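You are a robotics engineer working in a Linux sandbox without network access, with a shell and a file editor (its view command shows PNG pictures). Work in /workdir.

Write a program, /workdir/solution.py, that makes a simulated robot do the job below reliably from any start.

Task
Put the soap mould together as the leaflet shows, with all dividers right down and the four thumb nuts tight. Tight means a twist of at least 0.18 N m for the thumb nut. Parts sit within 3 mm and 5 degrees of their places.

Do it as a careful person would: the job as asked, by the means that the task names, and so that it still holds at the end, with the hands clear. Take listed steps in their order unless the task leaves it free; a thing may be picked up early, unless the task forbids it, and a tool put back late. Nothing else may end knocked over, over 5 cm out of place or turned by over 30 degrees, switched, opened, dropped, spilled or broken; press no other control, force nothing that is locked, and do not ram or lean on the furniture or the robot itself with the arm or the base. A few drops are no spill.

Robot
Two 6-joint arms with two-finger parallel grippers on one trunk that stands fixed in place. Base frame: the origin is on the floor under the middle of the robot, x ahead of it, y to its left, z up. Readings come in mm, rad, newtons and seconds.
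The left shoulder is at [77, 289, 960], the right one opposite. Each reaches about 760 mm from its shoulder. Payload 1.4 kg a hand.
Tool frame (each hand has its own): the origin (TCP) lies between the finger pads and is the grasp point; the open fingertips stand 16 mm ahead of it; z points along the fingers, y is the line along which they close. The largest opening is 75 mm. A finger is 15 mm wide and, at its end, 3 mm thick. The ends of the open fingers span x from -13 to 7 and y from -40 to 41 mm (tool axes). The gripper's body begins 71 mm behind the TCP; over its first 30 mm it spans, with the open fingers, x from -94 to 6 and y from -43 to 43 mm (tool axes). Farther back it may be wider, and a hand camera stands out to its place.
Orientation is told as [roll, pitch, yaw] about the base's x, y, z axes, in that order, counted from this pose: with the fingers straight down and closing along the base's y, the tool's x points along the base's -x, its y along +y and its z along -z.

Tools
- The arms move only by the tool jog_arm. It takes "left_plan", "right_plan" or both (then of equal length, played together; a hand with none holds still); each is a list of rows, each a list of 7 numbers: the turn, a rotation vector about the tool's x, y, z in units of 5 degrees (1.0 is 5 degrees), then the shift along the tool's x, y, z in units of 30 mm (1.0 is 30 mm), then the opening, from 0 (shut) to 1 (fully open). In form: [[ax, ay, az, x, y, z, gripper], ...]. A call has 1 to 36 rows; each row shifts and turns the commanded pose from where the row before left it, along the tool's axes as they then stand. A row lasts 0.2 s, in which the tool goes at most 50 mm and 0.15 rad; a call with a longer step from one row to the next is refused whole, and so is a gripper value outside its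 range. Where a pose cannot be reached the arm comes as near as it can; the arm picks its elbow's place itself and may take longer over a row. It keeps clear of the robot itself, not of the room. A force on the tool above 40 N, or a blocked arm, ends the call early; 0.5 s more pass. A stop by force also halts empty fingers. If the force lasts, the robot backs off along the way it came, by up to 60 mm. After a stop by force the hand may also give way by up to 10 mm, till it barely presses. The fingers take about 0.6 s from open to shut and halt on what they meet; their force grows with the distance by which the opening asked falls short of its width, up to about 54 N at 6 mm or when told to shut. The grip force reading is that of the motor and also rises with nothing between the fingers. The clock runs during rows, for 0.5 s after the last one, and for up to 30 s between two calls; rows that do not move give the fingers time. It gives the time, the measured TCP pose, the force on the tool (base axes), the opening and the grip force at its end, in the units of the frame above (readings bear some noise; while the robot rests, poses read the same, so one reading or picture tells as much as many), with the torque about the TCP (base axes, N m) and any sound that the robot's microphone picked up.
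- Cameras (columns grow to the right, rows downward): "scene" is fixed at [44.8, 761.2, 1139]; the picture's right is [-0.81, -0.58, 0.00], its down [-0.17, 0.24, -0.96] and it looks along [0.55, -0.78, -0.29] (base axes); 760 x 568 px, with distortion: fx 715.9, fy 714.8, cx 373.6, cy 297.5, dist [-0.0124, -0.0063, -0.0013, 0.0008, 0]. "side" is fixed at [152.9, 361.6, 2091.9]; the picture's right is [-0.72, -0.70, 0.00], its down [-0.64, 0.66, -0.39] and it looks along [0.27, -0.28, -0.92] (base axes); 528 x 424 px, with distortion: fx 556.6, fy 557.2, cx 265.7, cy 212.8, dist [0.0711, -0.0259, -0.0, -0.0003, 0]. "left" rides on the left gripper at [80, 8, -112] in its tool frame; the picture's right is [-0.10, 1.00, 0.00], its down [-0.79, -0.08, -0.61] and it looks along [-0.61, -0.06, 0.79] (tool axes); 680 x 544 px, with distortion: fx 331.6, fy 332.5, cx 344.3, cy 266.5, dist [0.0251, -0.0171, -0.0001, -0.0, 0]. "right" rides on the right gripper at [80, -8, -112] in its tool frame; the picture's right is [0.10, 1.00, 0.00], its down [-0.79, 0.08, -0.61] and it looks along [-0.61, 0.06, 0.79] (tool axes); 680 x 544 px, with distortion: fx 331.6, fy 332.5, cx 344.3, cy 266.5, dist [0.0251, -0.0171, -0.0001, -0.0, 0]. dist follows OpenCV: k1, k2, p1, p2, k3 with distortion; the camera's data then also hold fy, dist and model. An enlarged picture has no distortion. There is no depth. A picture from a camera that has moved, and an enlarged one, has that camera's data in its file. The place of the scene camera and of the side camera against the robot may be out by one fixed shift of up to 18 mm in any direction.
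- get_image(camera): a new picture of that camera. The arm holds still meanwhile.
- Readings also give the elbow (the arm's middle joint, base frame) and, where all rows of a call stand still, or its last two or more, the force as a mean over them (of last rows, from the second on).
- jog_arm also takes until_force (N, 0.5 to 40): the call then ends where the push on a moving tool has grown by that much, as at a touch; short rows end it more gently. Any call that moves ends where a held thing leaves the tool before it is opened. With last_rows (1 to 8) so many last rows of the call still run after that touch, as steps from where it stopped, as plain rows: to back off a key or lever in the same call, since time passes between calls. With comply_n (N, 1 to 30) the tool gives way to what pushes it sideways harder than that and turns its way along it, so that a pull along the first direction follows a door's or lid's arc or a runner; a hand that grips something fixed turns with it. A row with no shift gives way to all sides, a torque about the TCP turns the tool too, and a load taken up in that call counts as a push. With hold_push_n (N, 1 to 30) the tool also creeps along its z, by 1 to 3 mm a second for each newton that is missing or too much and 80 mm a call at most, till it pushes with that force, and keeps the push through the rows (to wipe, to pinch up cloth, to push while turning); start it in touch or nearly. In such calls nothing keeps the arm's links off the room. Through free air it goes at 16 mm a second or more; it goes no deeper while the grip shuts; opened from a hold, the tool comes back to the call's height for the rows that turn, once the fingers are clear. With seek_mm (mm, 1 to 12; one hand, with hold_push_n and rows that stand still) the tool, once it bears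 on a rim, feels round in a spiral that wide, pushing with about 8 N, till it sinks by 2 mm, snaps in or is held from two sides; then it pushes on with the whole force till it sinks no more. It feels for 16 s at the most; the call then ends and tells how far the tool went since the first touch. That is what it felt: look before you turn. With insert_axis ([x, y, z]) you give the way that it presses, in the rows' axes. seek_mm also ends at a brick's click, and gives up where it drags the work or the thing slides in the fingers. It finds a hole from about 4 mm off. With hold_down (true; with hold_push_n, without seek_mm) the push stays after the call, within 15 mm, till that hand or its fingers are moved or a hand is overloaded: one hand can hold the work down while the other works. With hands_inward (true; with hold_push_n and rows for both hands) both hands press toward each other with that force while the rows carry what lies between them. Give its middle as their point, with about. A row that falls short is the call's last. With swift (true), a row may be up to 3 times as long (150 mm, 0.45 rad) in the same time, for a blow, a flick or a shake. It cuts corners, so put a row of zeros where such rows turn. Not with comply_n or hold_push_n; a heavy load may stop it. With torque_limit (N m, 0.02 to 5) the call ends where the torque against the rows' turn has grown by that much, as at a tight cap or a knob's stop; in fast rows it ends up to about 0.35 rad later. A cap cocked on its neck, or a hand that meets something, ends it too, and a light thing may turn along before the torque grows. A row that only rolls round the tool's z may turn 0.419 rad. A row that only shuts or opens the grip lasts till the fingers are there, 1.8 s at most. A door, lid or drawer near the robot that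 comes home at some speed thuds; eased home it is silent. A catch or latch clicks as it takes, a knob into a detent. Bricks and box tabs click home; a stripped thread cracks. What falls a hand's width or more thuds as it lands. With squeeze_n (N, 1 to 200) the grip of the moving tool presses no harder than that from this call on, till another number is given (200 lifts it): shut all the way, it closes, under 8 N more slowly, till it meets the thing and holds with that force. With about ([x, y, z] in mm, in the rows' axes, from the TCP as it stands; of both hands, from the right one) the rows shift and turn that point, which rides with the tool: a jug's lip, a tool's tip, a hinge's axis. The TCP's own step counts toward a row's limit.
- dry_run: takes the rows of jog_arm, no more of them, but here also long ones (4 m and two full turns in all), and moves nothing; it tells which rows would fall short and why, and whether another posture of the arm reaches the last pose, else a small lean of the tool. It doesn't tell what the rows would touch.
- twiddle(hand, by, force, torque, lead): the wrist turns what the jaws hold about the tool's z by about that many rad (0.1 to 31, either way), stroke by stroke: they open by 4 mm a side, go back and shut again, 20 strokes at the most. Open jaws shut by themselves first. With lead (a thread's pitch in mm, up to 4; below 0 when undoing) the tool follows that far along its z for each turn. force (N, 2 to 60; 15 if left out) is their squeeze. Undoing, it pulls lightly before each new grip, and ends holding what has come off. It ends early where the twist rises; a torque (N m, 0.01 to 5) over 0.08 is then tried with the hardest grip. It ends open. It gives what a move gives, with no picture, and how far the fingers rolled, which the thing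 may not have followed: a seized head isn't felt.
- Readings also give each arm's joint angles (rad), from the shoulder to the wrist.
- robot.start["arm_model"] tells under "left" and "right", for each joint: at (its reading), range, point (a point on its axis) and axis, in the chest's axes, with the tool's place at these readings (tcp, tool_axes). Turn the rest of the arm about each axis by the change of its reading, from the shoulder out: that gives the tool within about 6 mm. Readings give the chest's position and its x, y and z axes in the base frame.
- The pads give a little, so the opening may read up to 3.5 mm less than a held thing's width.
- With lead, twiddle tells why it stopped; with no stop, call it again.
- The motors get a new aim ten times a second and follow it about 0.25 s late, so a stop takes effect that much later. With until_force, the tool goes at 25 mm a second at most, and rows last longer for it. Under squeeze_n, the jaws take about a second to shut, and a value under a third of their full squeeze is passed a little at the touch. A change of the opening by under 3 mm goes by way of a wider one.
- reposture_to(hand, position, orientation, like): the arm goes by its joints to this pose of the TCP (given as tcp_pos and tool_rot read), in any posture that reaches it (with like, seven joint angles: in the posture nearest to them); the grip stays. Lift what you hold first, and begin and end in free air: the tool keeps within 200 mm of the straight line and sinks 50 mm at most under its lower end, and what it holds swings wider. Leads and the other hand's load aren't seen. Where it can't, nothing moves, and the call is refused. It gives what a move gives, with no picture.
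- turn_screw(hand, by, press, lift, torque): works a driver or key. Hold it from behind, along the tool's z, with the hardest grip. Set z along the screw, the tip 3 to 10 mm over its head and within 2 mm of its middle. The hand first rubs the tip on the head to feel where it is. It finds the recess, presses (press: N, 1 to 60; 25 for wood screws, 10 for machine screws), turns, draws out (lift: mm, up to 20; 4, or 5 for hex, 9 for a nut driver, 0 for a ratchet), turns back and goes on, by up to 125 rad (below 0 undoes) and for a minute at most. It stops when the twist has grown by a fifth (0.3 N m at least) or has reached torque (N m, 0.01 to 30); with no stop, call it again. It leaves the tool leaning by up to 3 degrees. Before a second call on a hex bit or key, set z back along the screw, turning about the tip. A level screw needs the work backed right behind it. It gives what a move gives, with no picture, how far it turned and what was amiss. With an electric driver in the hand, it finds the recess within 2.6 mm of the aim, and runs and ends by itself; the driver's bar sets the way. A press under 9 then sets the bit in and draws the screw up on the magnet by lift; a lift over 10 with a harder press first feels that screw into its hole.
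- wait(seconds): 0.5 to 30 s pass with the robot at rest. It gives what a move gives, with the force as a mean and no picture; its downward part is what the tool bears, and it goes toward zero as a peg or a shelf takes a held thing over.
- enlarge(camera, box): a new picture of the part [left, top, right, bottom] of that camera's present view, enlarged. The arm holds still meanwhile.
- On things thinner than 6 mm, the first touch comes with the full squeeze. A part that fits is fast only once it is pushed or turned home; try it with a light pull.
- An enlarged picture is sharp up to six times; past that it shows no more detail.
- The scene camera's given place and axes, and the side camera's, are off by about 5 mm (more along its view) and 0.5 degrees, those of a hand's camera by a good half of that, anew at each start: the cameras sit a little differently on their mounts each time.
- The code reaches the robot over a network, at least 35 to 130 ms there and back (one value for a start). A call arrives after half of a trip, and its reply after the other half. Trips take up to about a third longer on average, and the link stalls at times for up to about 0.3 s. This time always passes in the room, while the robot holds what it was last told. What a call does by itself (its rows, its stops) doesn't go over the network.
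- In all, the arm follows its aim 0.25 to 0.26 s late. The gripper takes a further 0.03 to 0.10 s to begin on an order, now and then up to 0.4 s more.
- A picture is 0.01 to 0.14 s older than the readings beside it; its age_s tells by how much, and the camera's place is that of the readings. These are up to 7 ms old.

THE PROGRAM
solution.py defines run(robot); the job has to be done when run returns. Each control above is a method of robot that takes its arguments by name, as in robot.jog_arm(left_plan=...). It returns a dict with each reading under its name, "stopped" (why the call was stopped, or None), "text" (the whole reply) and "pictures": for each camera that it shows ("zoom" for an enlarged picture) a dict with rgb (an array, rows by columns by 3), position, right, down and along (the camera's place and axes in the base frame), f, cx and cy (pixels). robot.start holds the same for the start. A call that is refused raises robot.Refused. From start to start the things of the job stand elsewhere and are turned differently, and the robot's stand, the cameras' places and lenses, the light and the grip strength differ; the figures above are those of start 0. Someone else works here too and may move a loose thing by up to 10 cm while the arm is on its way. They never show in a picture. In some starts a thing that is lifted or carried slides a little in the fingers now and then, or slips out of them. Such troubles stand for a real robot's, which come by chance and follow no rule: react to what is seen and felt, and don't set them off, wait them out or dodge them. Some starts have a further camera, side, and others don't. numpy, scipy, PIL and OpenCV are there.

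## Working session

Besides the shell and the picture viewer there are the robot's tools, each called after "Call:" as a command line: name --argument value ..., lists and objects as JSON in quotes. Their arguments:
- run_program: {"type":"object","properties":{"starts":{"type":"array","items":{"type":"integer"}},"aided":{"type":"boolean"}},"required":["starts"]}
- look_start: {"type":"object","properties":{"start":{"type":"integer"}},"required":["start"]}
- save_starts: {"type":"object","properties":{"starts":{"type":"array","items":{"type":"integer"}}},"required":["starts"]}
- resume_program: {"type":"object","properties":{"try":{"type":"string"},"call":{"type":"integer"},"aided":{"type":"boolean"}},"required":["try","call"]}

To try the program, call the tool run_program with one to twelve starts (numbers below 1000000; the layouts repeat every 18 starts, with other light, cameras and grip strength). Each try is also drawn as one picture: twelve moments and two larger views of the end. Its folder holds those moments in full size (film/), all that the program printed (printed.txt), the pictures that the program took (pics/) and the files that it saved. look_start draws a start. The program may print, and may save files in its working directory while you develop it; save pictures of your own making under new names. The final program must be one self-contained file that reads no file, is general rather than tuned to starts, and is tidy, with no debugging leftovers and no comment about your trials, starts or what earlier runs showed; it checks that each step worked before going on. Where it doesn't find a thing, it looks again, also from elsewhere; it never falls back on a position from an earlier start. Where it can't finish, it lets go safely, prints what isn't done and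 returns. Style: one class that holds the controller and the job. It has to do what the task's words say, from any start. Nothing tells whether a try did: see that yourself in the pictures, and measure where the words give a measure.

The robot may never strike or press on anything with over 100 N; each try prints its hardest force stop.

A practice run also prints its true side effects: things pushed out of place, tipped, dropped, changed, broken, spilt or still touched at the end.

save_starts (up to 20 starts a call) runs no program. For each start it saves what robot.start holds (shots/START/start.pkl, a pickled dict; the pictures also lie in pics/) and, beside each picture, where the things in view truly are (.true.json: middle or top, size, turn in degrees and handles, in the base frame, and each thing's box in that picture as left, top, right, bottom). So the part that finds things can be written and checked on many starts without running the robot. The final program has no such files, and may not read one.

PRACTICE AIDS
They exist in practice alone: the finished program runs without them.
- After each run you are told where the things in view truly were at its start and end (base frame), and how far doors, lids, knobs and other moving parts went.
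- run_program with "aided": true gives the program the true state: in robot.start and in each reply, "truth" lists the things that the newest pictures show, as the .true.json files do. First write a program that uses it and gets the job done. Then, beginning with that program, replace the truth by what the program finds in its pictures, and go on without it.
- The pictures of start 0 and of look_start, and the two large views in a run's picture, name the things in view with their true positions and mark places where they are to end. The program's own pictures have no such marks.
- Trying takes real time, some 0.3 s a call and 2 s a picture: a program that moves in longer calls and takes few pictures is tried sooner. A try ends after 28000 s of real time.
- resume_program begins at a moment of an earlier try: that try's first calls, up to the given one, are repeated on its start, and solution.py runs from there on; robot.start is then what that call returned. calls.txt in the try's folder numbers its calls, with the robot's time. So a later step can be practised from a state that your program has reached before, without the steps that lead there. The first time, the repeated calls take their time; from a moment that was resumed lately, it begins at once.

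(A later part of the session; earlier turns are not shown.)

```bash
cd /workdir; pkill -f "free -m" ; ps aux | grep -E "while|sleep 60" | head; cat src/10_geometry.py
```

```text
agent     7351  0.0  0.0   7696  3476 ?        S    20:45   0:00 sleep 60
agent     7384  0.0  0.0   4320  2680 ?        S    20:45   0:00 grep -E while|sleep 60
"""Puts the soap mould together with two soft arms and their hand cameras.

One Kalman filter holds the errors of both arms and the poses of all parts. Every picture
refines it by fitting the parts' known edges, so that the hands can be placed relative to the
parts far better than their readings allow. Lengths are in mm and angles in rad.
"""
import contextlib
import itertools

import cv2
import numpy as np
from scipy.linalg import block_diag
from scipy.spatial import ConvexHull, KDTree
from scipy.spatial.transform import Rotation

X, Y, Z = np.eye(3)
PIVOT = np.array([450.0, 0.0, 780.0])  # small motions are written as twists about this point


class Record:
    """A plain bundle of named values."""

    def __init__(self, **values):
        vars(self).update(values)


TUNE = Record(sample=1.5, px=0.3, mm=0.2, dilate=1.0, extra=1.0, final=1.6)
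# ---------------------------------------------------------------------------- rigid motions

def turn(axis, angle):
    x, y, z = axis
    cross = np.array([[0, -z, y], [z, 0, -x], [-y, x, 0]])
    return np.eye(3) + np.sin(angle) * cross + (1 - np.cos(angle)) * cross @ cross


def frame(position=(0, 0, 0), rotation=np.eye(3)):
    pose = np.eye(4)
    pose[:3, :3], pose[:3, 3] = rotation, position
    return pose


def inverse(pose):
    return frame(-pose[:3, :3].T @ pose[:3, 3], pose[:3, :3].T)


def carry(pose, points):
    return np.asarray(points) @ pose[:3, :3].T + pose[:3, 3]


def shifted(pose, by):
    return frame(by) @ pose


def stepped(pose, step):
    """The pose after a shift and a turn, both given in its own axes."""
    return pose @ frame(step[:3], Rotation.from_rotvec(step[3:]).as_matrix())


def step_between(start, end):
    change = inverse(start) @ end
    return np.r_[change[:3, 3], Rotation.from_matrix(change[:3, :3]).as_rotvec()]


def twist_of_step(pose):
    """The matrix that turns a small step in the pose's own axes into a twist."""
    rotation = pose[:3, :3]
    lever = np.cross(pose[:3, 3] - PIVOT, rotation.T).T
    return np.block([[rotation, lever], [np.zeros((3, 3)), rotation]])


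def unit(vectors):
    return vectors / (np.linalg.norm(vectors, axis=-1, keepdims=True) + 1e-12)


def heading(pose):
    return np.arctan2(pose[1, 0], pose[0, 0])


def wrapped(angle, period=2 * np.pi):
    return (angle + period / 2) % period - period / 2


# ---------------------------------------------------------------------------- the arms

DOWN = np.diag([-1.0, 1.0, -1.0])  # the tool's axes at roll = pitch = yaw = 0
WRIST_TO_TCP = np.array([44.0, 0.0, 166.3])
UPPER_ARM, FOREARM, WRIST = 264.0, np.array([245.0, 0.0, 60.0]), 74.0
JOINTS = [0, 1, 3, 4, 5, 6]  # the readings that belong to moving joints
LOWEST = np.array([-2.58, -1.535, 0.42, -1.535, 0.035, -2.059])
HIGHEST = np.array([3.0, 2.059, 3.05, 1.535, 3.106, 2.059])
LINK_MASSES = np.array([1.47, 0.98, 0.47, 0.4, 0.9])
STIFFNESS = np.array([80, 80, 80, 10, 10, 10]) * 1000.0  # N mm per rad
LAG = np.array([[5.5, 22, 12, 13, 13, 12], [-5.5, -31, -18, -11, -13, -12]]) / 1000  # forth, back
WOBBLE = np.array([1.0, 1.2, 1.5, 2.0, 2.0, 2.0]) / 1000
STEP = np.array([0.9, 0.6, 0.6, 1.0, 1.5, 2.0]) / 1000  # smaller moves aren't worth making
LEVERS = np.array([420, 420, 330, 260, 240, 240])  # about how far each joint moves hand and load
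OPENING = 75.0

# How the joints may leave the straight way after its start and before its end: raised, or at random.
DETOURS = np.vstack([np.array(sorted(itertools.product((0, 0.1, 0.2, 0.35), repeat=2), key=sum))[..., None]
                     * [0, -1, 0, 1, 0, 0],
                     np.random.default_rng(0).random((120, 2, 3)) @ [[0, -0.6, 0, 0.6, 0, 0], [0, -0.7, 0.7, 0, 0, 0],
                                                                     [-0.4, 0, 0, 0, 0, -0.4]]])


def tool_pose(position, roll_pitch_yaw):
    return frame(position, Rotation.from_euler('xyz', roll_pitch_yaw).as_matrix() @ DOWN)


def chain(side, q):
    """The tool's pose and each joint's point and axis; side is 1 on the left, -1 on the right."""
    swing = turn(Z, -side * q[0])
    pitched = swing @ turn(Y, q[1] + q[2] + q[3] - np.pi)
    rolled = pitched @ turn(X, side * (q[4] - np.pi / 2))
    root = np.array([60.0, 300.0 * side, 960.0])
    shoulder = root + 20 * swing[:, 0]
    elbow = shoulder + swing @ turn(Y, q[1]) @ (UPPER_ARM * Z)
    wrist = elbow + swing @ turn(Y, q[1] + q[2] - np.pi / 2) @ FOREARM
    hand = wrist - WRIST * pitched[:, 2]
    rotation = rolled @ turn(Z, side * q[5]) @ DOWN
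    points = np.array([root, shoulder, elbow, wrist, hand, hand])
    axes = np.array([-side * Z, *[swing[:, 1]] * 3, side * pitched[:, 0], side * rolled[:, 2]])
    return frame(hand + rotation @ WRIST_TO_TCP, rotation), points, axes


def joints_for(side, pose):
    """The joint angles for a pose or an array of poses; NaN where the arm is too short."""
    hand = pose[..., :3, 3] - pose[..., :3, :3] @ WRIST_TO_TCP - [60, 300 * side, 960]
    x, y, z = np.moveaxis(hand, -1, 0)
    east, north, up = np.moveaxis(pose[..., :3, :3] @ DOWN, (-2, -1), (0, 1))
    swing = np.arctan2(y, x)
    ahead, across = (np.cos(swing) * a + np.sin(swing) * b for a, b in ((east, north), (north, -east)))
    pitch, roll = np.arctan2(ahead[2], up[2]), np.arcsin(np.clip(-across[2], -1, 1))
    out, height = np.hypot(x, y) - 20 + WRIST * np.sin(pitch), z + WRIST * np.cos(pitch)
    span, forearm = np.hypot(out, height), np.linalg.norm(FOREARM)
    span = np.where((150 < span) & (span < UPPER_ARM + forearm), span, np.nan)
    bend = np.arccos((span ** 2 - UPPER_ARM ** 2 - forearm ** 2) / (2 * UPPER_ARM * forearm))
    shoulder = np.arctan2(out, height) - np.arctan2(forearm * np.sin(bend),
                                                    UPPER_ARM + forearm * np.cos(bend))
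    elbow = bend + np.arctan2(FOREARM[2], FOREARM[0])
    return np.stack([-side * swing, shoulder, elbow, pitch + np.pi - shoulder - elbow,
                     side * roll + np.pi / 2, side * np.arctan2(across[0], across[1])], -1)


def jacobian(points, axes, about):
    return np.vstack([np.cross(axes, about - points).T, axes.T])


def gravity_torques(pose, points, axes):
    centres = np.vstack([(points[1:4] + points[2:5]) / 2, points[4], carry(pose, [-44, 0, -100])])
    weights = -9.81e-3 * LINK_MASSES[:, None] * Z
    return np.array([0.0] + [axes[j] @ np.cross(centres[j - 1:] - points[j], weights[j - 1:]).sum(0)
                             for j in range(1, 6)])


def friction_scale(side, q):
    """The shoulder's friction grows with the weight that it bears."""
    return np.r_[1, (gravity_torques(*chain(side, q))[1] + 2) / 12.2, np.ones(4)]


def corners(low, high):
    return np.array(list(itertools.product(*zip(low, high))), float)


def finger_piece(*levels):
    return np.array([(x, y, z) for z, back, thickness in levels
                     for x in (back, 7) for y in (0, thickness)], float)


# Convex pieces in the tool's axes; a finger's y counts outward from its pad.
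FINGER = [finger_piece((16, -8, 3), (0, -17, 5)), finger_piece((0, -17, 5), (-30, -46, 16)),
          finger_piece((-30, -46, 16), (-58, -94, 24), (-71, -94, 24))]
PALM = corners((-94, -48, -101), (7, 48, -66))
MOTOR = corners((-80, -32, -250), (-10, 32, -101))
CAMERA = corners((64, -26, -150), (116, 26, -106))
FINGER_PLANES, BODY_PLANES = ([np.unique(ConvexHull(piece).equations.round(6), axis=0) for piece in group]
                              for group in (FINGER, (PALM, MOTOR, CAMERA)))


def distance(points, pieces):
    """About how far the nearest of the points is from convex pieces given by their planes."""
    return min((points @ planes[:, :3].T + planes[:, 3]).max(1).min(initial=999) for planes in pieces)


def box_distance(points, boxes):
    return np.maximum(boxes[:, :1] - points, points - boxes[:, 1:]).max(2).min(initial=999)


def between(start, end, share):
    """The pose that lies this share of the straight way from start to end."""
    return stepped(start, share * step_between(start, end))


def eased(count):
    """Shares of a way that begin and end gently."""
    return (1 - np.cos(np.linspace(0, np.pi, int(np.ceil(count)) + 2)[1:])) / 2


# ---------------------------------------------------------------------------- the kit

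TABLE, BOARD, PLATE = 740.0, 746.0, 15.5  # heights of table and board, thickness of the base
STUDS = np.array([(121, 82), (-121, 82), (-121, -82), (121, -82)], float)
STUD_TOP, WALL_TOP, DIVIDER_TOP = 49.5, 40.0, 56.0  # above the base
PEGS = [(along + a * spacing, across + b * (thickness / 2 + 5.5))
        for along, across, spacing, thickness in [(-295, -20, 82, 5), (-295, 40, 82, 12),
                                                  (-295, 100, 82, 12), (-240, -100, 42.5, 5),
                                                  (240, -100, 42.5, 5)]
        for a in (-1, 1) for b in (-1, 1)]
WEIGHTS = {'end': 1.0, 'side': 0.55, 'long divider': 0.6, 'short divider': 0.3, 'nut': 0.15}  # N

# In the board's axes (x to the right, y away from the robot): the leaflet's easel and the wall.
LEAFLET = np.array([(x, 155 + 0.72 * z, z) for x in range(-235, 226, 10) for z in range(0, 271, 10)])
WALL = 570.0

# Mean and spread of (log brightness, log red/green, log blue/green) against the board's colour.
COLOURS = {
    'board': ((-0.08, 0, 0), (0.24, 0.028, 0.035)),
    'table': ((0.3, 0.08, -0.01), (0.22, 0.025, 0.03)),
    'white': ((0.45, 0.04, 0.05), (0.24, 0.03, 0.04)),
    'pine': ((-0.1, 0.28, -0.31), (0.32, 0.05, 0.08)),
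    'brown': ((-0.7, 0.41, -0.33), (0.28, 0.07, 0.11)),
    'teal': ((0.05, -0.26, 0.05), (0.28, 0.07, 0.04)),
    'black': ((-1.05, 0.13, -0.07), (0.35, 0.05, 0.06)),
    'brass': ((-0.4, 0.22, -0.75), (0.35, 0.08, 0.2)),
    'steel': ((-0.15, 0.18, -0.15), (0.4, 0.06, 0.09))}
CLASSES = list(COLOURS)


def prism_edges(outline, low, high, bevel, axes=np.eye(3)):
    """Edges as (start, end, one face's normal, the other's, bevel) of an extruded outline."""
    outline = np.c_[outline, np.zeros(len(outline))]
    normals = unit(np.cross(np.roll(outline, -1, 0) - outline, Z))
    edges = []
    for i, (start, end) in enumerate(zip(outline, np.roll(outline, -1, 0))):
        edges.append((start + high * Z, end + high * Z, normals[i], Z))
        edges.append((start + low * Z, end + low * Z, normals[i], -Z))
        if np.cross(normals[i - 1], normals[i])[2] > 0:
            edges.append((start + low * Z, start + high * Z, normals[i - 1], normals[i]))
    return [(*(axes @ vector for vector in edge), bevel) for edge in edges]


def mark_edges(outline, height, way=1):
    """The edges of a patch (or, running clockwise, of a hole) in a face that looks up or down."""
    outline = np.c_[outline, np.full(len(outline), height)]
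    return [(start, end, way * Z, way * Z, 0) for start, end in zip(outline, np.roll(outline, -1, 0))]


def rod_edges(radius, centre, low, high):
    return prism_edges(circle(radius, centre, 12), low, high, 0)[2::3]


def circle(radius, centre=(0, 0), count=16):
    angles = np.arange(count) * 2 * np.pi / count
    return centre + radius * (1 + 3.3 / count ** 2) * np.c_[np.cos(angles), np.sin(angles)]


def oblong(length, width, notches=()):
    """The outline of a rectangle with notches (place, width, depth) in its +y side."""
    a, b = length / 2, width / 2
    outline = [(-a, -b), (a, -b), (a, b)]
    for x, gap, depth in sorted(notches, reverse=True):
        outline += [(x + gap / 2, b), (x + gap / 2, b - depth), (x - gap / 2, b - depth),
                    (x - gap / 2, b)]
    return np.array(outline + [(-a, b)])


def box_skin(low, high, spacing):
    """Points all over the surface of a box."""
    steps = [np.linspace(a, b, int(np.ceil((b - a) / spacing)) + 1) for a, b in zip(low, high)]
    grid = np.stack(np.meshgrid(*steps), -1).reshape(-1, 3)
    return grid[((grid == low) | (grid == high)).any(1)]


def make_shape(painted, boxes, bounds):
    """A part's model: samples along its coloured edges, boxes that fill it and a box around it."""
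    rows = []
    for colour, edges in painted:
        for start, end, first, second, bevel in edges:
            length = np.linalg.norm(end - start)
            count = int(np.clip(round(length / 3), 1, 70))
            spread = ((np.arange(count) + 0.5) / count - 0.5) * max(0.3, 1 - 2 / length)
            centres = (start + end) / 2 + spread[:, None] * (end - start)
            centres -= bevel * (first + second) / (1 + first @ second)
            same = np.r_[unit(end - start), first, second, bevel, CLASSES.index(colour), len(rows)]
            rows.append(np.c_[centres, np.tile(same, (count, 1))])
    rows, bounds = np.vstack(rows), np.array(bounds, float)
    facing = (rows[:, 6:9] * rows[:, 9:12]).sum(1)
    return Record(colour=painted[0][0], centres=rows[:, :3], along=rows[:, 3:6], first=rows[:, 6:9],
                  second=rows[:, 9:12], bevel=rows[:, 12], colours=rows[:, 13].astype(int),
                  segments=rows[:, 14], mark=facing > 0.999, sharp=facing < 0.5, boxes=np.array(boxes, float),
                  bounds=bounds, size=bounds[1] - bounds[0], corners=corners(*bounds),
                  skin=box_skin(*bounds, 5))


def bar_shape(colour, length, width, depth, notches, bevel, axes=np.eye(3), holes=()):
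    a, b, c = length / 2, width / 2, depth / 2
    cuts = [-a] + [x + way * gap / 2 for x, gap, _ in sorted(notches) for way in (-1, 1)] + [a]
    boxes = [((-a, -b, -c), (a, b - notches[0][2], c))]
    boxes += [((start, -b, -c), (end, b, c)) for start, end in zip(cuts[::2], cuts[1::2])]
    turned = np.sort(np.array([((-a, -b, -c), (a, b, c)), *boxes]) @ axes.T, 1)
    edges = prism_edges(oblong(length, width, notches), -c, c, bevel, axes)
    for x, way in itertools.product(holes, (1, -1)):
        edges += mark_edges(circle(3.8, (x, 0), 8)[::-1], way * c, way)
    return make_shape([(colour, edges)], turned[1:], turned[0])


def kit_shapes():
    """Bars have x along them, z upward and their grooves in the +y face."""
    plate, board = ((-140, -100, -PLATE), (140, 100, 0)), ((-430, -140, -6), (430, 140, 0))
    studs = [((x - 2.2, y - 2.2, 0), (x + 2.2, y + 2.2, STUD_TOP)) for x, y in STUDS]
    rods = [edge for stud in STUDS for size in ((3, 3, 37), (2.85, 40, 48.5))
            for edge in rod_edges(size[0], stud, *size[1:])]
    pegs = [((x - 6, y - 5, 0), (x + 6, y + 5, 18)) for x, y in PEGS]
    knob = [((-a, -b, -3.7), (a, b, 8.5)) for a, b in ((11.8, 4.5), (8.9, 8.9), (4.5, 11.8))]
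    shapes = {
        'board': make_shape([('board', prism_edges(oblong(860, 280), -6, 0, 1))], [board, *pegs], board),
        'base': make_shape([('pine', prism_edges(oblong(280, 200), -PLATE, 0, 1.3)),
                            ('white', mark_edges(oblong(218, 107.2), 0.5)), ('steel', rods)],
                           [plate, *studs], plate),
        'end': bar_shape('brown', 190, 22, 40, [(-60.6, 13.1, 6), (0, 6, 6), (60.6, 13.1, 6)], 0.6,
                         holes=(-82, 82)),
        'side': bar_shape('pine', 231, 12, 40, [(-37.5, 6, 5), (37.5, 6, 5)], 0.5),
        'long divider': bar_shape('white', 231, 56, 5, [(-37.5, 6, 28), (37.5, 6, 28)], 0.4,
                                  turn(X, np.pi / 2)),
        'short divider': bar_shape('teal', 118, 56, 5, [(0, 6.1, 29)], 0.4, turn(X, -np.pi / 2)),
        'nut': make_shape([('black', prism_edges(circle(12.75, count=20), -3.7, 8.5, 0)
                            + mark_edges(circle(3.15, count=8)[::-1], 8.5)),
                           ('brass', prism_edges(circle(8), -8.5, -3.7, 0))],
                          [*knob, ((-6, -6, -8.5), (6, 6, 0))], ((-13, -13, -8.5), (13, 13, 8.5)))}
    for name in ('board', 'base'):
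        shapes[name].skin = np.vstack([box_skin(*box, 6) for box in shapes[name].boxes[1:]])
    nut = shapes['nut']
    nut.corners = np.vstack([np.c_[circle(radius, count=10), np.full(10, height)]
                             for radius, height in ((12.5, 8.5), (12.5, -3.7), (7.8, -8.5))])
    nut.skin = np.vstack([nut.corners, 8.5 * Z])
    for name, shape in shapes.items():  # the edges by which a part differs from itself turned over
        shape.flip = frame(4.8 * Z * (name == 'nut'), turn(X, np.pi))
        shape.detail = KDTree(shape.centres).query(carry(shape.flip, shape.centres))[0] > 2.2
    return shapes


SHAPES = kit_shapes()

# The leaflet's order, with each part's places on the base.
PLACES = {
    'end': [frame((121 * way, 0, 20), turn(Z, way * np.pi / 2)) for way in (1, -1)],
    'side': [frame((0, -60.4, 20)), frame((0, 60.4, 20), turn(Z, np.pi))],
    'long divider': [frame((0, 0, 28))],
    'short divider': [frame((37.5 * way, 0, 28), turn(Z, np.pi / 2)) for way in (1, -1)],
    'nut': [frame((x, y, WALL_TOP + 8.5)) for x, y in STUDS]}
GUIDES = {'side': 'end', 'long divider': 'end', 'short divider': 'side'}


def stage(gate, lifts, along=0.0, matters=(0, 0, 0)):
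    """A step of a part's way in.

    It names the height of an edge on which the part may catch, how high each of its two feet is to
    be over that edge, a shift along the part, and which errors (see BIASES) would make it catch.
    """
    return Record(gate=gate, lifts=np.add(gate, lifts), along=along, matters=np.array(matters))


# Long bars go in one foot first; between grooves, that foot then makes room for the other.
BETWEEN_ENDS = [stage(WALL_TOP, (9, 18), -1.3), stage(WALL_TOP, (-6, 3), -1.3, (0, 1, 0)),
                stage(WALL_TOP, (-14, -6), 1.3, (0, 0, 1))]
STAGES = {
    'end': [stage(STUD_TOP, (9, 18)), stage(STUD_TOP, (-6, 3), 0, (1, 1, 0)),
            stage(STUD_TOP, (-14, -6), 0, (0.5, 0, 1))],
    'side': BETWEEN_ENDS, 'long divider': BETWEEN_ENDS,
    'short divider': [stage(DIVIDER_TOP, (9, 9)), stage(DIVIDER_TOP, (-7, -7), 0, (1, 0, 0)),
                      stage(WALL_TOP, (-7, -7), 0, (0, 0.7, 0.7)), stage(28, (-7, -7), 0, (0, 0.7, 0.7))],
    'nut': [stage(STUD_TOP - WALL_TOP, (9, 9)), stage(STUD_TOP - WALL_TOP, (-7, -7), 0, (1, 0.7, 0.7))]}
SLIDES = [(5, 0, 0), (-5, 0, 0), (0, 5, 0), (0, -5, 0), (0, 0, 0.1), (0, 0, -0.1)]  # in the fingers
NUT_OPENING, TIGHT = 37.0, 0.29  # mm; N m, well over the least twist that counts as tight
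# Errors that the pictures may have about a bar: along it, and across it at either foot.
BIASES = np.random.default_rng(0).standard_t(5, (1500, 3)) @ [[0.8, 0, 0], [0, 0.8, 0.8], [0, 0.4, -0.4]]
PATIENCE = 25  # setbacks
SEARCH_ORDER = ['short divider', 'long divider', 'side', 'end', 'nut']

SYMMETRIES = {kind: [frame(rotation=turn(axis, 2 * np.pi * k / count)) for k in range(count)]
              for kind, axis, count in [('end', Y, 2), ('side', Y, 2), ('long divider', Z, 2),
                                        ('short divider', Z, 2), ('nut', Z, 18)]}

# Joint readings, alike for both arms, from which the hands look over the table.
OUTLOOKS = [joints_for(1, tool_pose(position, np.radians(angles))) for position, angles in [
    ((330, 130, 1040), (0, -15, -15)), ((370, 110, 970), (-15, -12, 25)),
    ((420, 370, 1020), (0, -20, 10)), ((290, 360, 1000), (0, 5, 35)),
    ((380, 190, 960), (0, -5, -60)), ((400, 250, 990), (-12, -12, 50))]]
SEARCHES = [(0, 1, 2, 3), (4, 5, 2, 0)]
MEETINGS = np.array([tool_pose(position, np.radians(angles)) for position in itertools.product(
    (330, 400), (-70, 0, 70), (930,)) for angles in itertools.product(
    range(-80, 81, 20), range(-80, 81, 20), range(-100, 101, 25))])  # where a hand offers a part
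PARKED = joints_for(1, tool_pose((300, 330, 1000), np.radians((0, -10, 0))))


def hand_gap(points, width):
    """The gap between points, given in the tool's axes, and a hand that is open this wide."""
    near = points[np.all((points > (-150, -110, -290)) & (points < (160, 110, 60)), 1)]
    low = near[near[:, 2] > -110]
    return min(distance(near, BODY_PLANES),
               distance(np.c_[low[:, 0], abs(low[:, 1]) - width / 2, low[:, 2]], FINGER_PLANES))


def hand_skin(width):
    """Points all over a hand that is open this wide."""
    finger = np.vstack([np.linspace(a, b, 5) for piece in FINGER for a, b in itertools.combinations(piece, 2)])
    finger = np.unique((finger / 2).round() * 2, axis=0) + width / 2 * Y
    return np.vstack([finger, finger * [1, -1, 1], *[box_skin(box[0], box[-1], 20) for box in (PALM, MOTOR, CAMERA)]])


def nut_holds():
    for about, lean in itertools.product(SYMMETRIES['nut'], np.radians(np.arange(-180, 180, 15))):
        room = (7.5 if np.cos(lean) > 0 else 4.5) - 8 * abs(np.sin(lean))  # under the fingertips
        beyond = np.clip(room / max(abs(np.cos(lean)), 0.1), 3, 6.5)
        pad = about @ frame(2.5 * Z, turn(Y, lean) @ DOWN) @ frame((beyond - 8) * Z)
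        yield pad, 25, 2 * min(abs(lean + 0.26), abs(abs(lean) - np.pi) + 0.5)


def bar_holds(kind):
    shape = SHAPES[kind]
    places = {'end': (0, 18, 36, 80), 'side': (0, 18, 56, 76, 98), 'long divider': (0, 18, 58, 80),
              'short divider': (0, 26, 34)}[kind]
    for quarter, along, half, lean, depth in itertools.product(
            range(4), sorted({way * x for x in places for way in (1, -1)}), (0, 1),
            np.radians(np.arange(-48, 49, 12)), (13, 7, 2, -4)):
        width, height = shape.size[[1 + quarter % 2, 2 - quarter % 2]]
        if min(0, height - 15) <= depth < height - 8:
            pad = frame(rotation=turn(X, quarter * np.pi / 2)) @ frame(
                (along, 0, height / 2 - depth), turn(Y, lean) @ turn(Z, half * np.pi) @ DOWN)
            if distance(carry(inverse(pad), shape.skin[::7]) + 8 * Z, BODY_PLANES) > 6:
                yield pad, width, abs(along) / 50 + 1.5 * abs(lean) + (13 - depth) ** 2 / 80


def holds_of(kind):
    """The ways to hold a part, as the tool's poses in the part's axes.

    Where the arm is too short for a bar, the hand comes at it rolled about the bar's length.
    """
    pads, widths, costs = map(np.array, zip(*(nut_holds() if kind == 'nut' else bar_holds(kind))))
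    rolls = np.radians(np.arange(-42, 43, 6) if kind != 'nut' else [0])
    rolled = np.repeat(pads[:, None], len(rolls), 1)
    rolled[..., :3, :3] = np.array([turn(X, roll) for roll in rolls]) @ rolled[..., :3, :3]
    return Record(tools=pads @ frame(-8 * Z), rolled=rolled @ frame(-8 * Z), rolls=rolls,
                  widths=widths, costs=costs)


HOLDS = {kind: holds_of(kind) for kind in PLACES}
REGRIP = 2.0  # the cost of putting a part down on its way, against that of awkward holds


def resting(kind, x, y, floor, angle=0.0, lying=0):
    """The poses in which a part may rest on a level face, the likeliest first."""
    if kind == 'nut':
        turns = [np.eye(3), turn(X, np.pi)]
        turns += [turn(Z, k * np.pi / 4) @ turn(X, tilt) for tilt in (0.76, np.pi / 2) for k in range(8)]
    else:
        turns = [turn(Z, angle) @ turn(X, (lying + half) * np.pi / 2) for half in (0, 2)]
    return [frame((x, y, floor - (SHAPES[kind].corners @ each[2]).min()), each) for each in turns]


def cheapest(costs, count):
    """The indices of the lowest finite costs in an array."""
    order = np.argsort(costs, axis=None)[:count]
    order = order[np.isfinite(costs.flat[order])]
    return order if costs.ndim == 1 else zip(*np.unravel_index(order, costs.shape))


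# ---------------------------------------------------------------------------- pictures

CELL, PLAN_CORNER, PLAN_CELLS = 2.5, np.array([200.0, -640.0]), (272, 512)  # the table from above


def colour_features(rgb):
    logs = np.log(np.asarray(rgb, np.float32) + 4)
    return np.stack([logs.mean(-1), logs[..., 0] - logs[..., 1], logs[..., 2] - logs[..., 1]], -1)


def likeness(features, classes, shade=1.0):
    """How well colour features suit the given classes, from 0 to 1; shade excuses darkness."""
    means, spreads = np.array(list(COLOURS.values()), np.float32).transpose(1, 0, 2)
    misses = (features - means[classes]) / spreads[classes]
    misses[misses[..., 0] < 0] /= np.float32([shade, shade ** 0.5, shade ** 0.5])
    return np.exp(-0.2 * np.square(misses).sum(-1))


def pixels(view, camera_points):
    depth = np.maximum(camera_points[..., 2:], 1)
    return camera_points[..., :2] / depth * view.focal + view.centre


def sample(image, places, border=cv2.BORDER_REPLICATE):
    """The image's values at a 2-D array of pixel places."""
    return cv2.remap(image, places.astype(np.float32), None, cv2.INTER_LINEAR, borderMode=border)


def contour(shape, eye):
    """A shape's edge points as seen from eye, their outward normals and which of them show."""
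    sight = unit(eye - shape.centres)
    first, second = (sight * shape.first).sum(1), (sight * shape.second).sum(1)
    middle, outward = unit(shape.first + shape.second), unit(np.cross(shape.along, sight))
    outward *= np.where((outward * middle).sum(1) < 0, -1, 1)[:, None]
    outward[shape.mark] = np.cross(shape.along[shape.mark], Z)
    outline = (first > 0) != (second > 0)
    crease = (first > 0.12) & (second > 0.12) & (shape.mark | shape.sharp)
    points = shape.centres + shape.bevel[:, None] * np.where(outline[:, None], outward, middle)
    return points, outward, outline, crease


def hidden(points, eye, solids):
    """Which of the points lie behind one of the solids, each given as (pose, boxes)."""
    behind = np.zeros(len(points), bool)
    for pose, boxes in solids:
        back = inverse(pose)
        local = carry(back, points).astype(np.float32)
        slowness = 1 / (unit(carry(back, eye) - local) + 1e-7).astype(np.float32)
        near = (boxes[:, :1].astype(np.float32) + 0.3 - local) * slowness
        far = (boxes[:, 1:].astype(np.float32) - 0.3 - local) * slowness
        enter, leave = np.minimum(near, far).max(2), np.maximum(near, far).min(2)
        behind |= ((enter < leave) & (leave > 0.5)).any(0)
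    return behind



def footprint(length, width, angle, radius):
    """A rectangle's share of each cell of a square patch of the plan."""
    x, y = np.mgrid[-radius:radius + 1, -radius:radius + 1] * CELL
    along, across = x * np.cos(angle) + y * np.sin(angle), y * np.cos(angle) - x * np.sin(angle)
    inside = np.minimum(length / 2 - abs(along), width / 2 - abs(across))
    return np.clip(inside / CELL + 0.5, 0, 1).astype(np.float32)


def correlate(plan, weights):
    return cv2.filter2D(plan, -1, weights / weights.sum(), borderType=cv2.BORDER_CONSTANT)


def peaks(rate, angles, count, apart):
    """The best (score, x, y, angle), no two close together; rate gives an angle's plan of scores."""
    best, turned, found = np.full(PLAN_CELLS, -1, np.float32), np.zeros(PLAN_CELLS), []
    for angle in angles:
        scores = rate(angle)
        turned[scores > best] = angle
        best = np.maximum(best, scores)
    for _ in range(count):
        cell = np.unravel_index(best.argmax(), best.shape)
        angle = turned[cell]
        found.append((best[cell], *(PLAN_CORNER + CELL * np.array(cell)), angle))
        near = cv2.boxPoints((tuple(map(float, cell[::-1])), (apart[1] / CELL, apart[0] / CELL),
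                              -np.degrees(angle)))
        cv2.fillConvexPoly(best, near.round().astype(np.int32), -1)
    return found
```

```bash
cd /workdir; cat src/20_state.py src/50_motion.py
```

```text
class Setback(Exception):
    """A step that did not go as planned."""


class MouldAssembler:
    """The controller and the job."""

    def __init__(self, robot):
        self.robot = robot
        self.cov = np.zeros((0, 0))
        self.nodes, self.parts = [], []
        self.left, self.right = self.arms = [self.new_arm('left', 1), self.new_arm('right', -1)]
        self.read(robot.start)
        for arm in self.arms:
            arm.aim = arm.q
        self.ground = self.new_node('table', None, frame(PIVOT), [40, 40, 0.3, 5e-4, 5e-4, 0.1])
        self.board, self.base = self.new_part('board'), self.new_part('base')
        self.searches = self.drawings = 0
        self.kit = [self.new_part(kind) for kind, places in PLACES.items() for _ in places]

    # ------------------------------------------------------------------------ the estimate

    def new_node(self, name, parent, pose, spread, **more):
        """Adds something to the filter whose pose is kept relative to its parent."""
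        at = slice(len(self.cov), len(self.cov) + len(spread))
        self.cov = block_diag(self.cov, np.diag(np.square(spread)))
        self.nodes.append(Record(at=at, name=name, parent=parent, T=pose, **more))
        return self.nodes[-1]

    def new_arm(self, name, side):
        """An arm's errors: per joint an offset, sag, play and a passing wobble, and one shift."""
        start = self.robot.start
        tool = tool_pose(start[name + '_tcp_pos'], start[name + '_tool_rot'])
        spread = np.r_[[0.02] * 3, [0.05] * 3, [0.001, 0.003, 0.004, 0.004, 0.003, 0.001],
                       [0.002] * 6, WOBBLE, [10] * 3]
        arm = self.new_node(name, None, tool, spread, side=side, errors=np.zeros(27), q=None,
                            aim=None, opening=OPENING, slack=np.zeros(6), lag=LAG.copy(),
                            holding=None, anchored=False, tint=np.array([4.9, 0, -0.1]))
        arm.errors[7:10] = 0.001, 0.004, 0.004
        picture = start['pictures'][name]
        axes = np.array([picture['right'], picture['down'], picture['along']]).T
        mount = inverse(tool) @ frame(picture['position'], Rotation.from_matrix(axes).as_matrix())
        arm.camera = self.new_node(name + ' camera', arm, mount, [2] * 3 + [0.005] * 3,
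                                   focal=picture['f'], frame=np.array(picture['rgb'].shape[1::-1]),
                                   centre=np.array([picture['cx'], picture['cy']]))
        return arm

    def new_part(self, kind):
        self.parts.append(self.new_node(kind, self.ground, frame(), np.ones(6), shape=SHAPES[kind],
                                        known=False, doubted=False, place=None, done=False, evidence=0))
        return self.parts[-1]

    def read(self, reply):
        """Takes over the readings of a reply."""
        self.reply = reply
        for arm in self.arms:
            arm.width = reply[arm.name + '_gripper_width']
            self.sense(arm, np.array(reply[arm.name + '_joint angles'])[JOINTS],
                       tool_pose(reply[arm.name + '_tcp_pos'], reply[arm.name + '_tool_rot']))

    def sense(self, arm, q, tool):
        """Sets an arm's joint readings from rough ones and the finer reading of its tool."""
        pose, points, axes = chain(arm.side, q)
        weights = np.r_[[7.0] * 3, [1000.0] * 3]
        rows = weights[:, None] * jacobian(points, axes, pose[:3, 3])
        miss = weights * (step_between(pose, tool).reshape(2, 3) @ pose[:3, :3].T).ravel()
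        q = q + np.linalg.solve(rows.T @ rows + np.eye(6) / 0.0015 ** 2, rows.T @ miss)
        if arm.q is not None:
            arm.slack = np.clip(arm.slack + (q - arm.q) / 0.003, -1, 1)
            self.age_wobble(arm, np.linalg.norm(q - arm.q))
        arm.q = q
        self.refresh(arm)

    def age_wobble(self, arm, travel):
        keep = np.exp(-travel / 0.5)
        at = np.arange(18, 24) + arm.at.start
        arm.errors[18:24] *= keep
        self.cov[at] *= keep
        self.cov[:, at] *= keep
        self.cov[at, at] += (1 - keep ** 2) * WOBBLE ** 2

    def bend(self, arm, q, slack):
        """The matrix that turns an arm's errors into what its joints truly are off by."""
        torques = gravity_torques(*chain(arm.side, q))
        return np.hstack([np.eye(6), np.diag(torques), np.diag(slack), np.eye(6), np.zeros((6, 3))])

    def refresh(self, arm):
        bend = self.bend(arm, arm.q, arm.slack)
        arm.true_q = arm.q + bend @ arm.errors
        pose, points, axes = chain(arm.side, arm.true_q)
        shift = arm.errors[24:]
        arm.T, arm.links = shifted(pose, shift), points + shift
        arm.twist = jacobian(arm.links, axes, PIVOT) @ bend
        arm.twist[:3, 24:] = np.eye(3)

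    def pose(self, node):
        return np.eye(4) if node is None else self.pose(node.parent) @ node.T

    def twist(self, node):
        """How the node's pose changes with the filter's state."""
        if node is None:
            return np.zeros((6, len(self.cov)))
        result = self.twist(node.parent)
        if node.at is not None:
            result[:, node.at] += node.twist if node in self.arms else twist_of_step(self.pose(node))
        return result

    def attach(self, node, parent, turned=np.eye(4)):
        """Lets the node ride with another parent from now on, perhaps with other axes."""
        pose = self.pose(node) @ turned
        change = np.eye(len(self.cov))
        change[node.at] = np.linalg.solve(twist_of_step(pose), self.twist(node) - self.twist(parent))
        self.cov = change @ self.cov @ change.T
        node.parent, node.T = parent, inverse(self.pose(parent)) @ pose

    def put(self, node, parent, pose, spread):
        """Forgets all about the node and starts over from this pose."""
        self.cov[node.at] = 0
        self.cov[:, node.at] = 0
        node.parent, node.T = parent, inverse(self.pose(parent)) @ pose
        self.loosen(node, spread)

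    def loosen(self, node, spread):
        self.cov[node.at, node.at] += np.diag(np.square(spread))

    def snapshot(self):
        return self.cov.copy(), [(node, node.errors if node in self.arms else node.T)
                                 for node in self.nodes]

    def restore(self, snapshot, change=None):
        """Returns to a snapshot, with its state changed by the given vector."""
        self.cov = snapshot[0].copy()
        change = np.zeros(len(self.cov)) if change is None else change
        for node, value in snapshot[1]:
            if node in self.arms:
                node.errors = value + change[node.at]
                self.refresh(node)
            else:
                node.T = stepped(value, change[node.at])

    def impose(self, node, reference, wanted, spread):
        """Tells the filter that the node lies at this pose on the reference, within the spread."""
        pose = self.pose(node)
        rows = np.linalg.solve(twist_of_step(pose), self.twist(node) - self.twist(reference))
        gain = self.cov @ rows.T @ np.linalg.inv(rows @ self.cov @ rows.T + np.diag(np.square(spread)))
        self.restore(self.snapshot(), gain @ step_between(pose, self.pose(reference) @ wanted))
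        self.cov -= gain @ rows @ self.cov

    def relative(self, node, reference):
        return inverse(self.pose(reference)) @ self.pose(node)

    # ------------------------------------------------------------------------ moving

    def joints(self, arm, pose):
        """The joint readings at which the hand truly has this pose."""
        q = joints_for(arm.side, shifted(pose, -arm.errors[24:]))
        q = q - self.bend(arm, q, arm.slack) @ arm.errors
        if not np.all((q > LOWEST) & (q < HIGHEST)):
            raise Setback('a pose is out of the reach of the %s arm' % arm.name)
        return q

    def strain(self, arm, *tools):
        """How near poses, or arrays of them, bring the arm to its limits; infinite beyond."""
        q = joints_for(arm.side, shifted(np.array(tools), -arm.errors[24:])) - (arm.true_q - arm.q)
        margin = np.minimum(q - LOWEST, HIGHEST - q).min((0, -1))
        return np.where(margin > 0.07, 6 * np.maximum(0, 0.3 - margin), np.inf)

    def send(self, aims, **options):
        """Plays joint aims, given for one arm or both, as rows; raises Setback at a stop."""
        rows, longest = {arm: [] for arm in aims}, np.array([44, 0.135]) * (3 if 'swift' in options else 1)
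        for targets in zip(*aims.values()):
            steps = [step_between(chain(arm.side, arm.aim)[0], chain(arm.side, target)[0])
                     for arm, target in zip(aims, targets)]
            count = 1 + int((np.linalg.norm(np.reshape(steps, (-1, 2, 3)), axis=2) / longest).max())
            for arm, target in zip(aims, targets):
                poses = [chain(arm.side, q)[0] for q in np.linspace(arm.aim, target, count + 1)]
                for step in map(step_between, poses, poses[1:]):
                    rows[arm].append([*(np.degrees(step[3:]) / 5).tolist(), *(step[:3] / 30).tolist(),
                                      float(arm.opening / OPENING)])
                arm.aim = target
        for first in range(0, len(rows[arm]), 36):
            try:
                self.read(self.robot.jog_arm(**{arm.name + '_plan': rows[arm][first:first + 36]
                                                for arm in aims}, **options))
                trouble = self.reply['stopped']
            except self.robot.Refused as refusal:
                trouble = str(refusal)
            if trouble:
                for arm in self.arms:
                    self.regain(arm)
                raise Setback('the arm was stopped: ' + trouble)

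    @staticmethod
    def slack_aim(arm):
        """The aim at which the arm stays where it is and pushes nowhere."""
        return arm.q + arm.lag.mean(0) * friction_scale(arm.side, arm.q)

    def regain(self, arm):
        """Sets the arm's aim anew after a call that left it unknown."""
        aim = self.slack_aim(arm)
        pose = chain(arm.side, aim)[0]
        angles = Rotation.from_matrix(pose[:3, :3] @ DOWN).as_euler('xyz')
        with contextlib.suppress(self.robot.Refused):
            self.read(self.robot.reposture_to(hand=arm.name, position=pose[:3, 3].tolist(),
                                              orientation=angles.tolist()))
        arm.aim = aim

    def bias(self, arm, force=np.zeros(3), point=None):
        """What the aims must lead by to bear the load and to push with a force at a point."""
        pose, points, axes = chain(arm.side, arm.q)
        if arm.holding:
            point = carry(pose, arm.holding.T[:3, 3]) if point is None else point
            force = force + WEIGHTS[arm.holding.name] * Z
        torques = jacobian(points, axes, pose[:3, 3] if point is None else point)[:3].T @ force
        return torques / STIFFNESS

    def lead(self, arm, path, force):
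        """The aims that make the joints follow a path in spite of their friction."""
        anchor, arm.ways, aims = arm.q, np.zeros(6), []
        for q in path:
            moved = abs(q - anchor) > STEP
            arm.ways = np.where(moved, np.sign(q - anchor), arm.ways)
            anchor = np.where(moved, q, anchor)
            lag = np.select([arm.ways > 0, arm.ways < 0], arm.lag, arm.lag.mean(0))
            aims.append(q + lag * friction_scale(arm.side, q))
        return np.array(aims) + self.bias(arm, force)

    def follow(self, paths, learn=0.0, force=np.zeros(3), pause=False, **options):
        """Takes one arm or both along paths of joint readings; learns their lag in free air.

        With pause, the fingers first get the time to reach their opening.
        """
        starts, count = {arm: arm.q for arm in paths}, max(map(len, paths.values())) + 1
        self.send({arm: [*[arm.aim] * pause, *self.lead(arm, [*path, *[path[-1]] * (count - len(path))], force)]
                   for arm, path in paths.items()}, **options)
        for arm, path in paths.items():
            self.note('follow', arm, path, starts[arm], learn)
            change = learn * np.clip(path[-1] - arm.q, -0.015, 0.015) * [arm.ways > 0, arm.ways < 0]
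            arm.lag = np.clip(arm.lag + change, LAG - 0.016, LAG + 0.016)

    def descent(self, arm, goal, speed, last_speed):
        """The joint path down to a pose, in mm a row, that gets right above it early on."""
        drop = arm.T[2, 3] - goal[2, 3]
        count = int(2 * abs(drop) / (speed + last_speed)) + 3
        shares = np.cumsum(np.linspace(speed, last_speed, count))
        above = shifted(goal, drop * Z)
        return [self.joints(arm, shifted(between(arm.T, above, min(1, 3 * share)), -share * drop * Z))
                for share in shares / shares[-1]]

    def straight(self, arm, goal, speed):
        """The joint path for a straight way at a top speed in mm a row."""
        step = step_between(arm.T, goal)
        length = max(np.linalg.norm(step[:3]), 250 * np.linalg.norm(step[3:]))
        return [self.joints(arm, between(arm.T, goal, share)) for share in eased(1.5 * length / speed)]

    def line(self, arm, goal, speed=10, **options):
        self.follow({arm: self.straight(arm, goal, speed)}, **options)

    def grip(self, arm, opening, squeeze=None):
        """Works the fingers while the arm rests slack where it is."""
        arm.opening, aim = opening, self.slack_aim(arm)
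        for _ in range(5 if squeeze and squeeze < 8 else 1):  # a light squeeze shuts slowly
            width = arm.width
            self.send({arm: [aim] * 2}, **({'squeeze_n': squeeze} if squeeze else {}))
            if abs(width - arm.width) < 0.5:
                break

    def press(self, arm, depth):
        """Aims this much lower than before, without any correction sideways."""
        pose, points, axes = chain(arm.side, arm.aim)
        change = np.linalg.solve(jacobian(points, axes, pose[:3, 3]), np.r_[-depth * Z, 0, 0, 0])
        self.send({arm: arm.aim + np.outer([0.25, 0.5, 0.75, 1, 1], change)})

    # ------------------------------------------------------------------------ keeping clear

    def obstacles(self, arm, without=(), other_arm=True):
        """Points on everything that this arm has to keep clear of."""
        clouds = [carry(self.pose(part), part.shape.skin) for part in self.parts
                  if part.known and part is not arm.holding and part not in without]
        if self.board.known:
            clouds.append(carry(self.pose(self.board), LEAFLET))
        if not other_arm:
            return np.vstack(clouds)
        other = self.other(arm)
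        ball = 45 * unit(corners((-1, -1, -1), (1, 1, 1)))
        clouds += [carry(other.T, box_skin(piece.min(0) - 15, piece.max(0) + 15, 20))
                   for piece in self.hand_pieces(other.width)]
        clouds += [centre + ball for centre in np.linspace(other.links[2:4], other.links[3:5], 8).reshape(-1, 3)]
        return np.vstack(clouds)

    def clearance(self, pose, width, cloud, load=None):
        """The gap between a hand, with a load given as (shape, pose in the hand), and the room."""
        local = carry(inverse(pose), cloud)
        gaps, outline = [hand_gap(local, width)], np.vstack(self.hand_pieces(width))
        if load:
            gaps.append(box_distance(carry(inverse(load[1]), local), load[0].bounds[None]))
            outline = np.vstack([outline, carry(load[1], load[0].corners)])
        outline = carry(pose, outline)
        gaps.append((outline[:, 2] - self.floor(outline)).min() + 1.5)
        if self.board.known:
            gaps.append(WALL - carry(inverse(self.pose(self.board)), outline)[:, 0].max())
        return min(gaps)

    def hand_at(self, arm, q):
        return shifted(chain(arm.side, q + arm.true_q - arm.q)[0], arm.errors[24:])

    def route(self, arm, goal):
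        """A joint path to these readings, raised as far as it takes to pass over everything."""
        cloud, width, routes = self.obstacles(arm), max(arm.width, arm.opening), []
        load = arm.holding and (arm.holding.shape, arm.holding.T)
        least = [self.clearance(self.hand_at(arm, q), width, cloud, load) - 2 for q in (arm.q, goal)]
        for detour in DETOURS:
            stops = np.clip([arm.q, *(detour + [arm.q, goal]), goal], LOWEST + 0.02, HIGHEST - 0.02)
            marks = np.cumsum(np.r_[0, 1e-3 + np.linalg.norm(np.diff(stops, axis=0) * LEVERS, axis=1)])
            worst = 99
            for share in np.arange(10, marks[-1], 18):
                pose = self.hand_at(arm, np.array([np.interp(share, marks, column) for column in stops.T]))
                needed = min(18, least[0] + share / 6, least[1] + (marks[-1] - share) / 6)
                worst = min(worst, self.clearance(pose, width, cloud, load) - needed)
                if worst < -6:
                    break
            shares = eased(1.5 * marks[-1] / 42 + 1) * marks[-1]
            routes.append((worst, np.array([np.interp(shares, marks, column) for column in stops.T]).T))
            if max(route[0] for route in routes) > (0 if len(routes) < 16 else -6):
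                return max(routes, key=lambda route: route[0])[1]
        raise Setback('there is no free way for the %s arm' % arm.name)

    def travel(self, arm, pose):
        self.travel_both({arm: self.joints(arm, pose)})

    def travel_both(self, goals):
        """Takes the arms to joint readings, both at once unless one has to make way first."""
        while goals:
            paths = {}
            for arm, goal in goals.items():
                with contextlib.suppress(Setback):
                    paths[arm] = self.route(arm, goal)
            if not paths:
                raise Setback('there is no free way for the %s arm' % arm.name)
            self.follow(paths)
            for arm in paths:
                if abs(goals.pop(arm) - arm.q).max() > 0.06:
                    self.regain(arm)
                    self.follow({arm: self.route(arm, paths[arm][-1])})

    def other(self, arm):
        return self.left if arm is self.right else self.right
```

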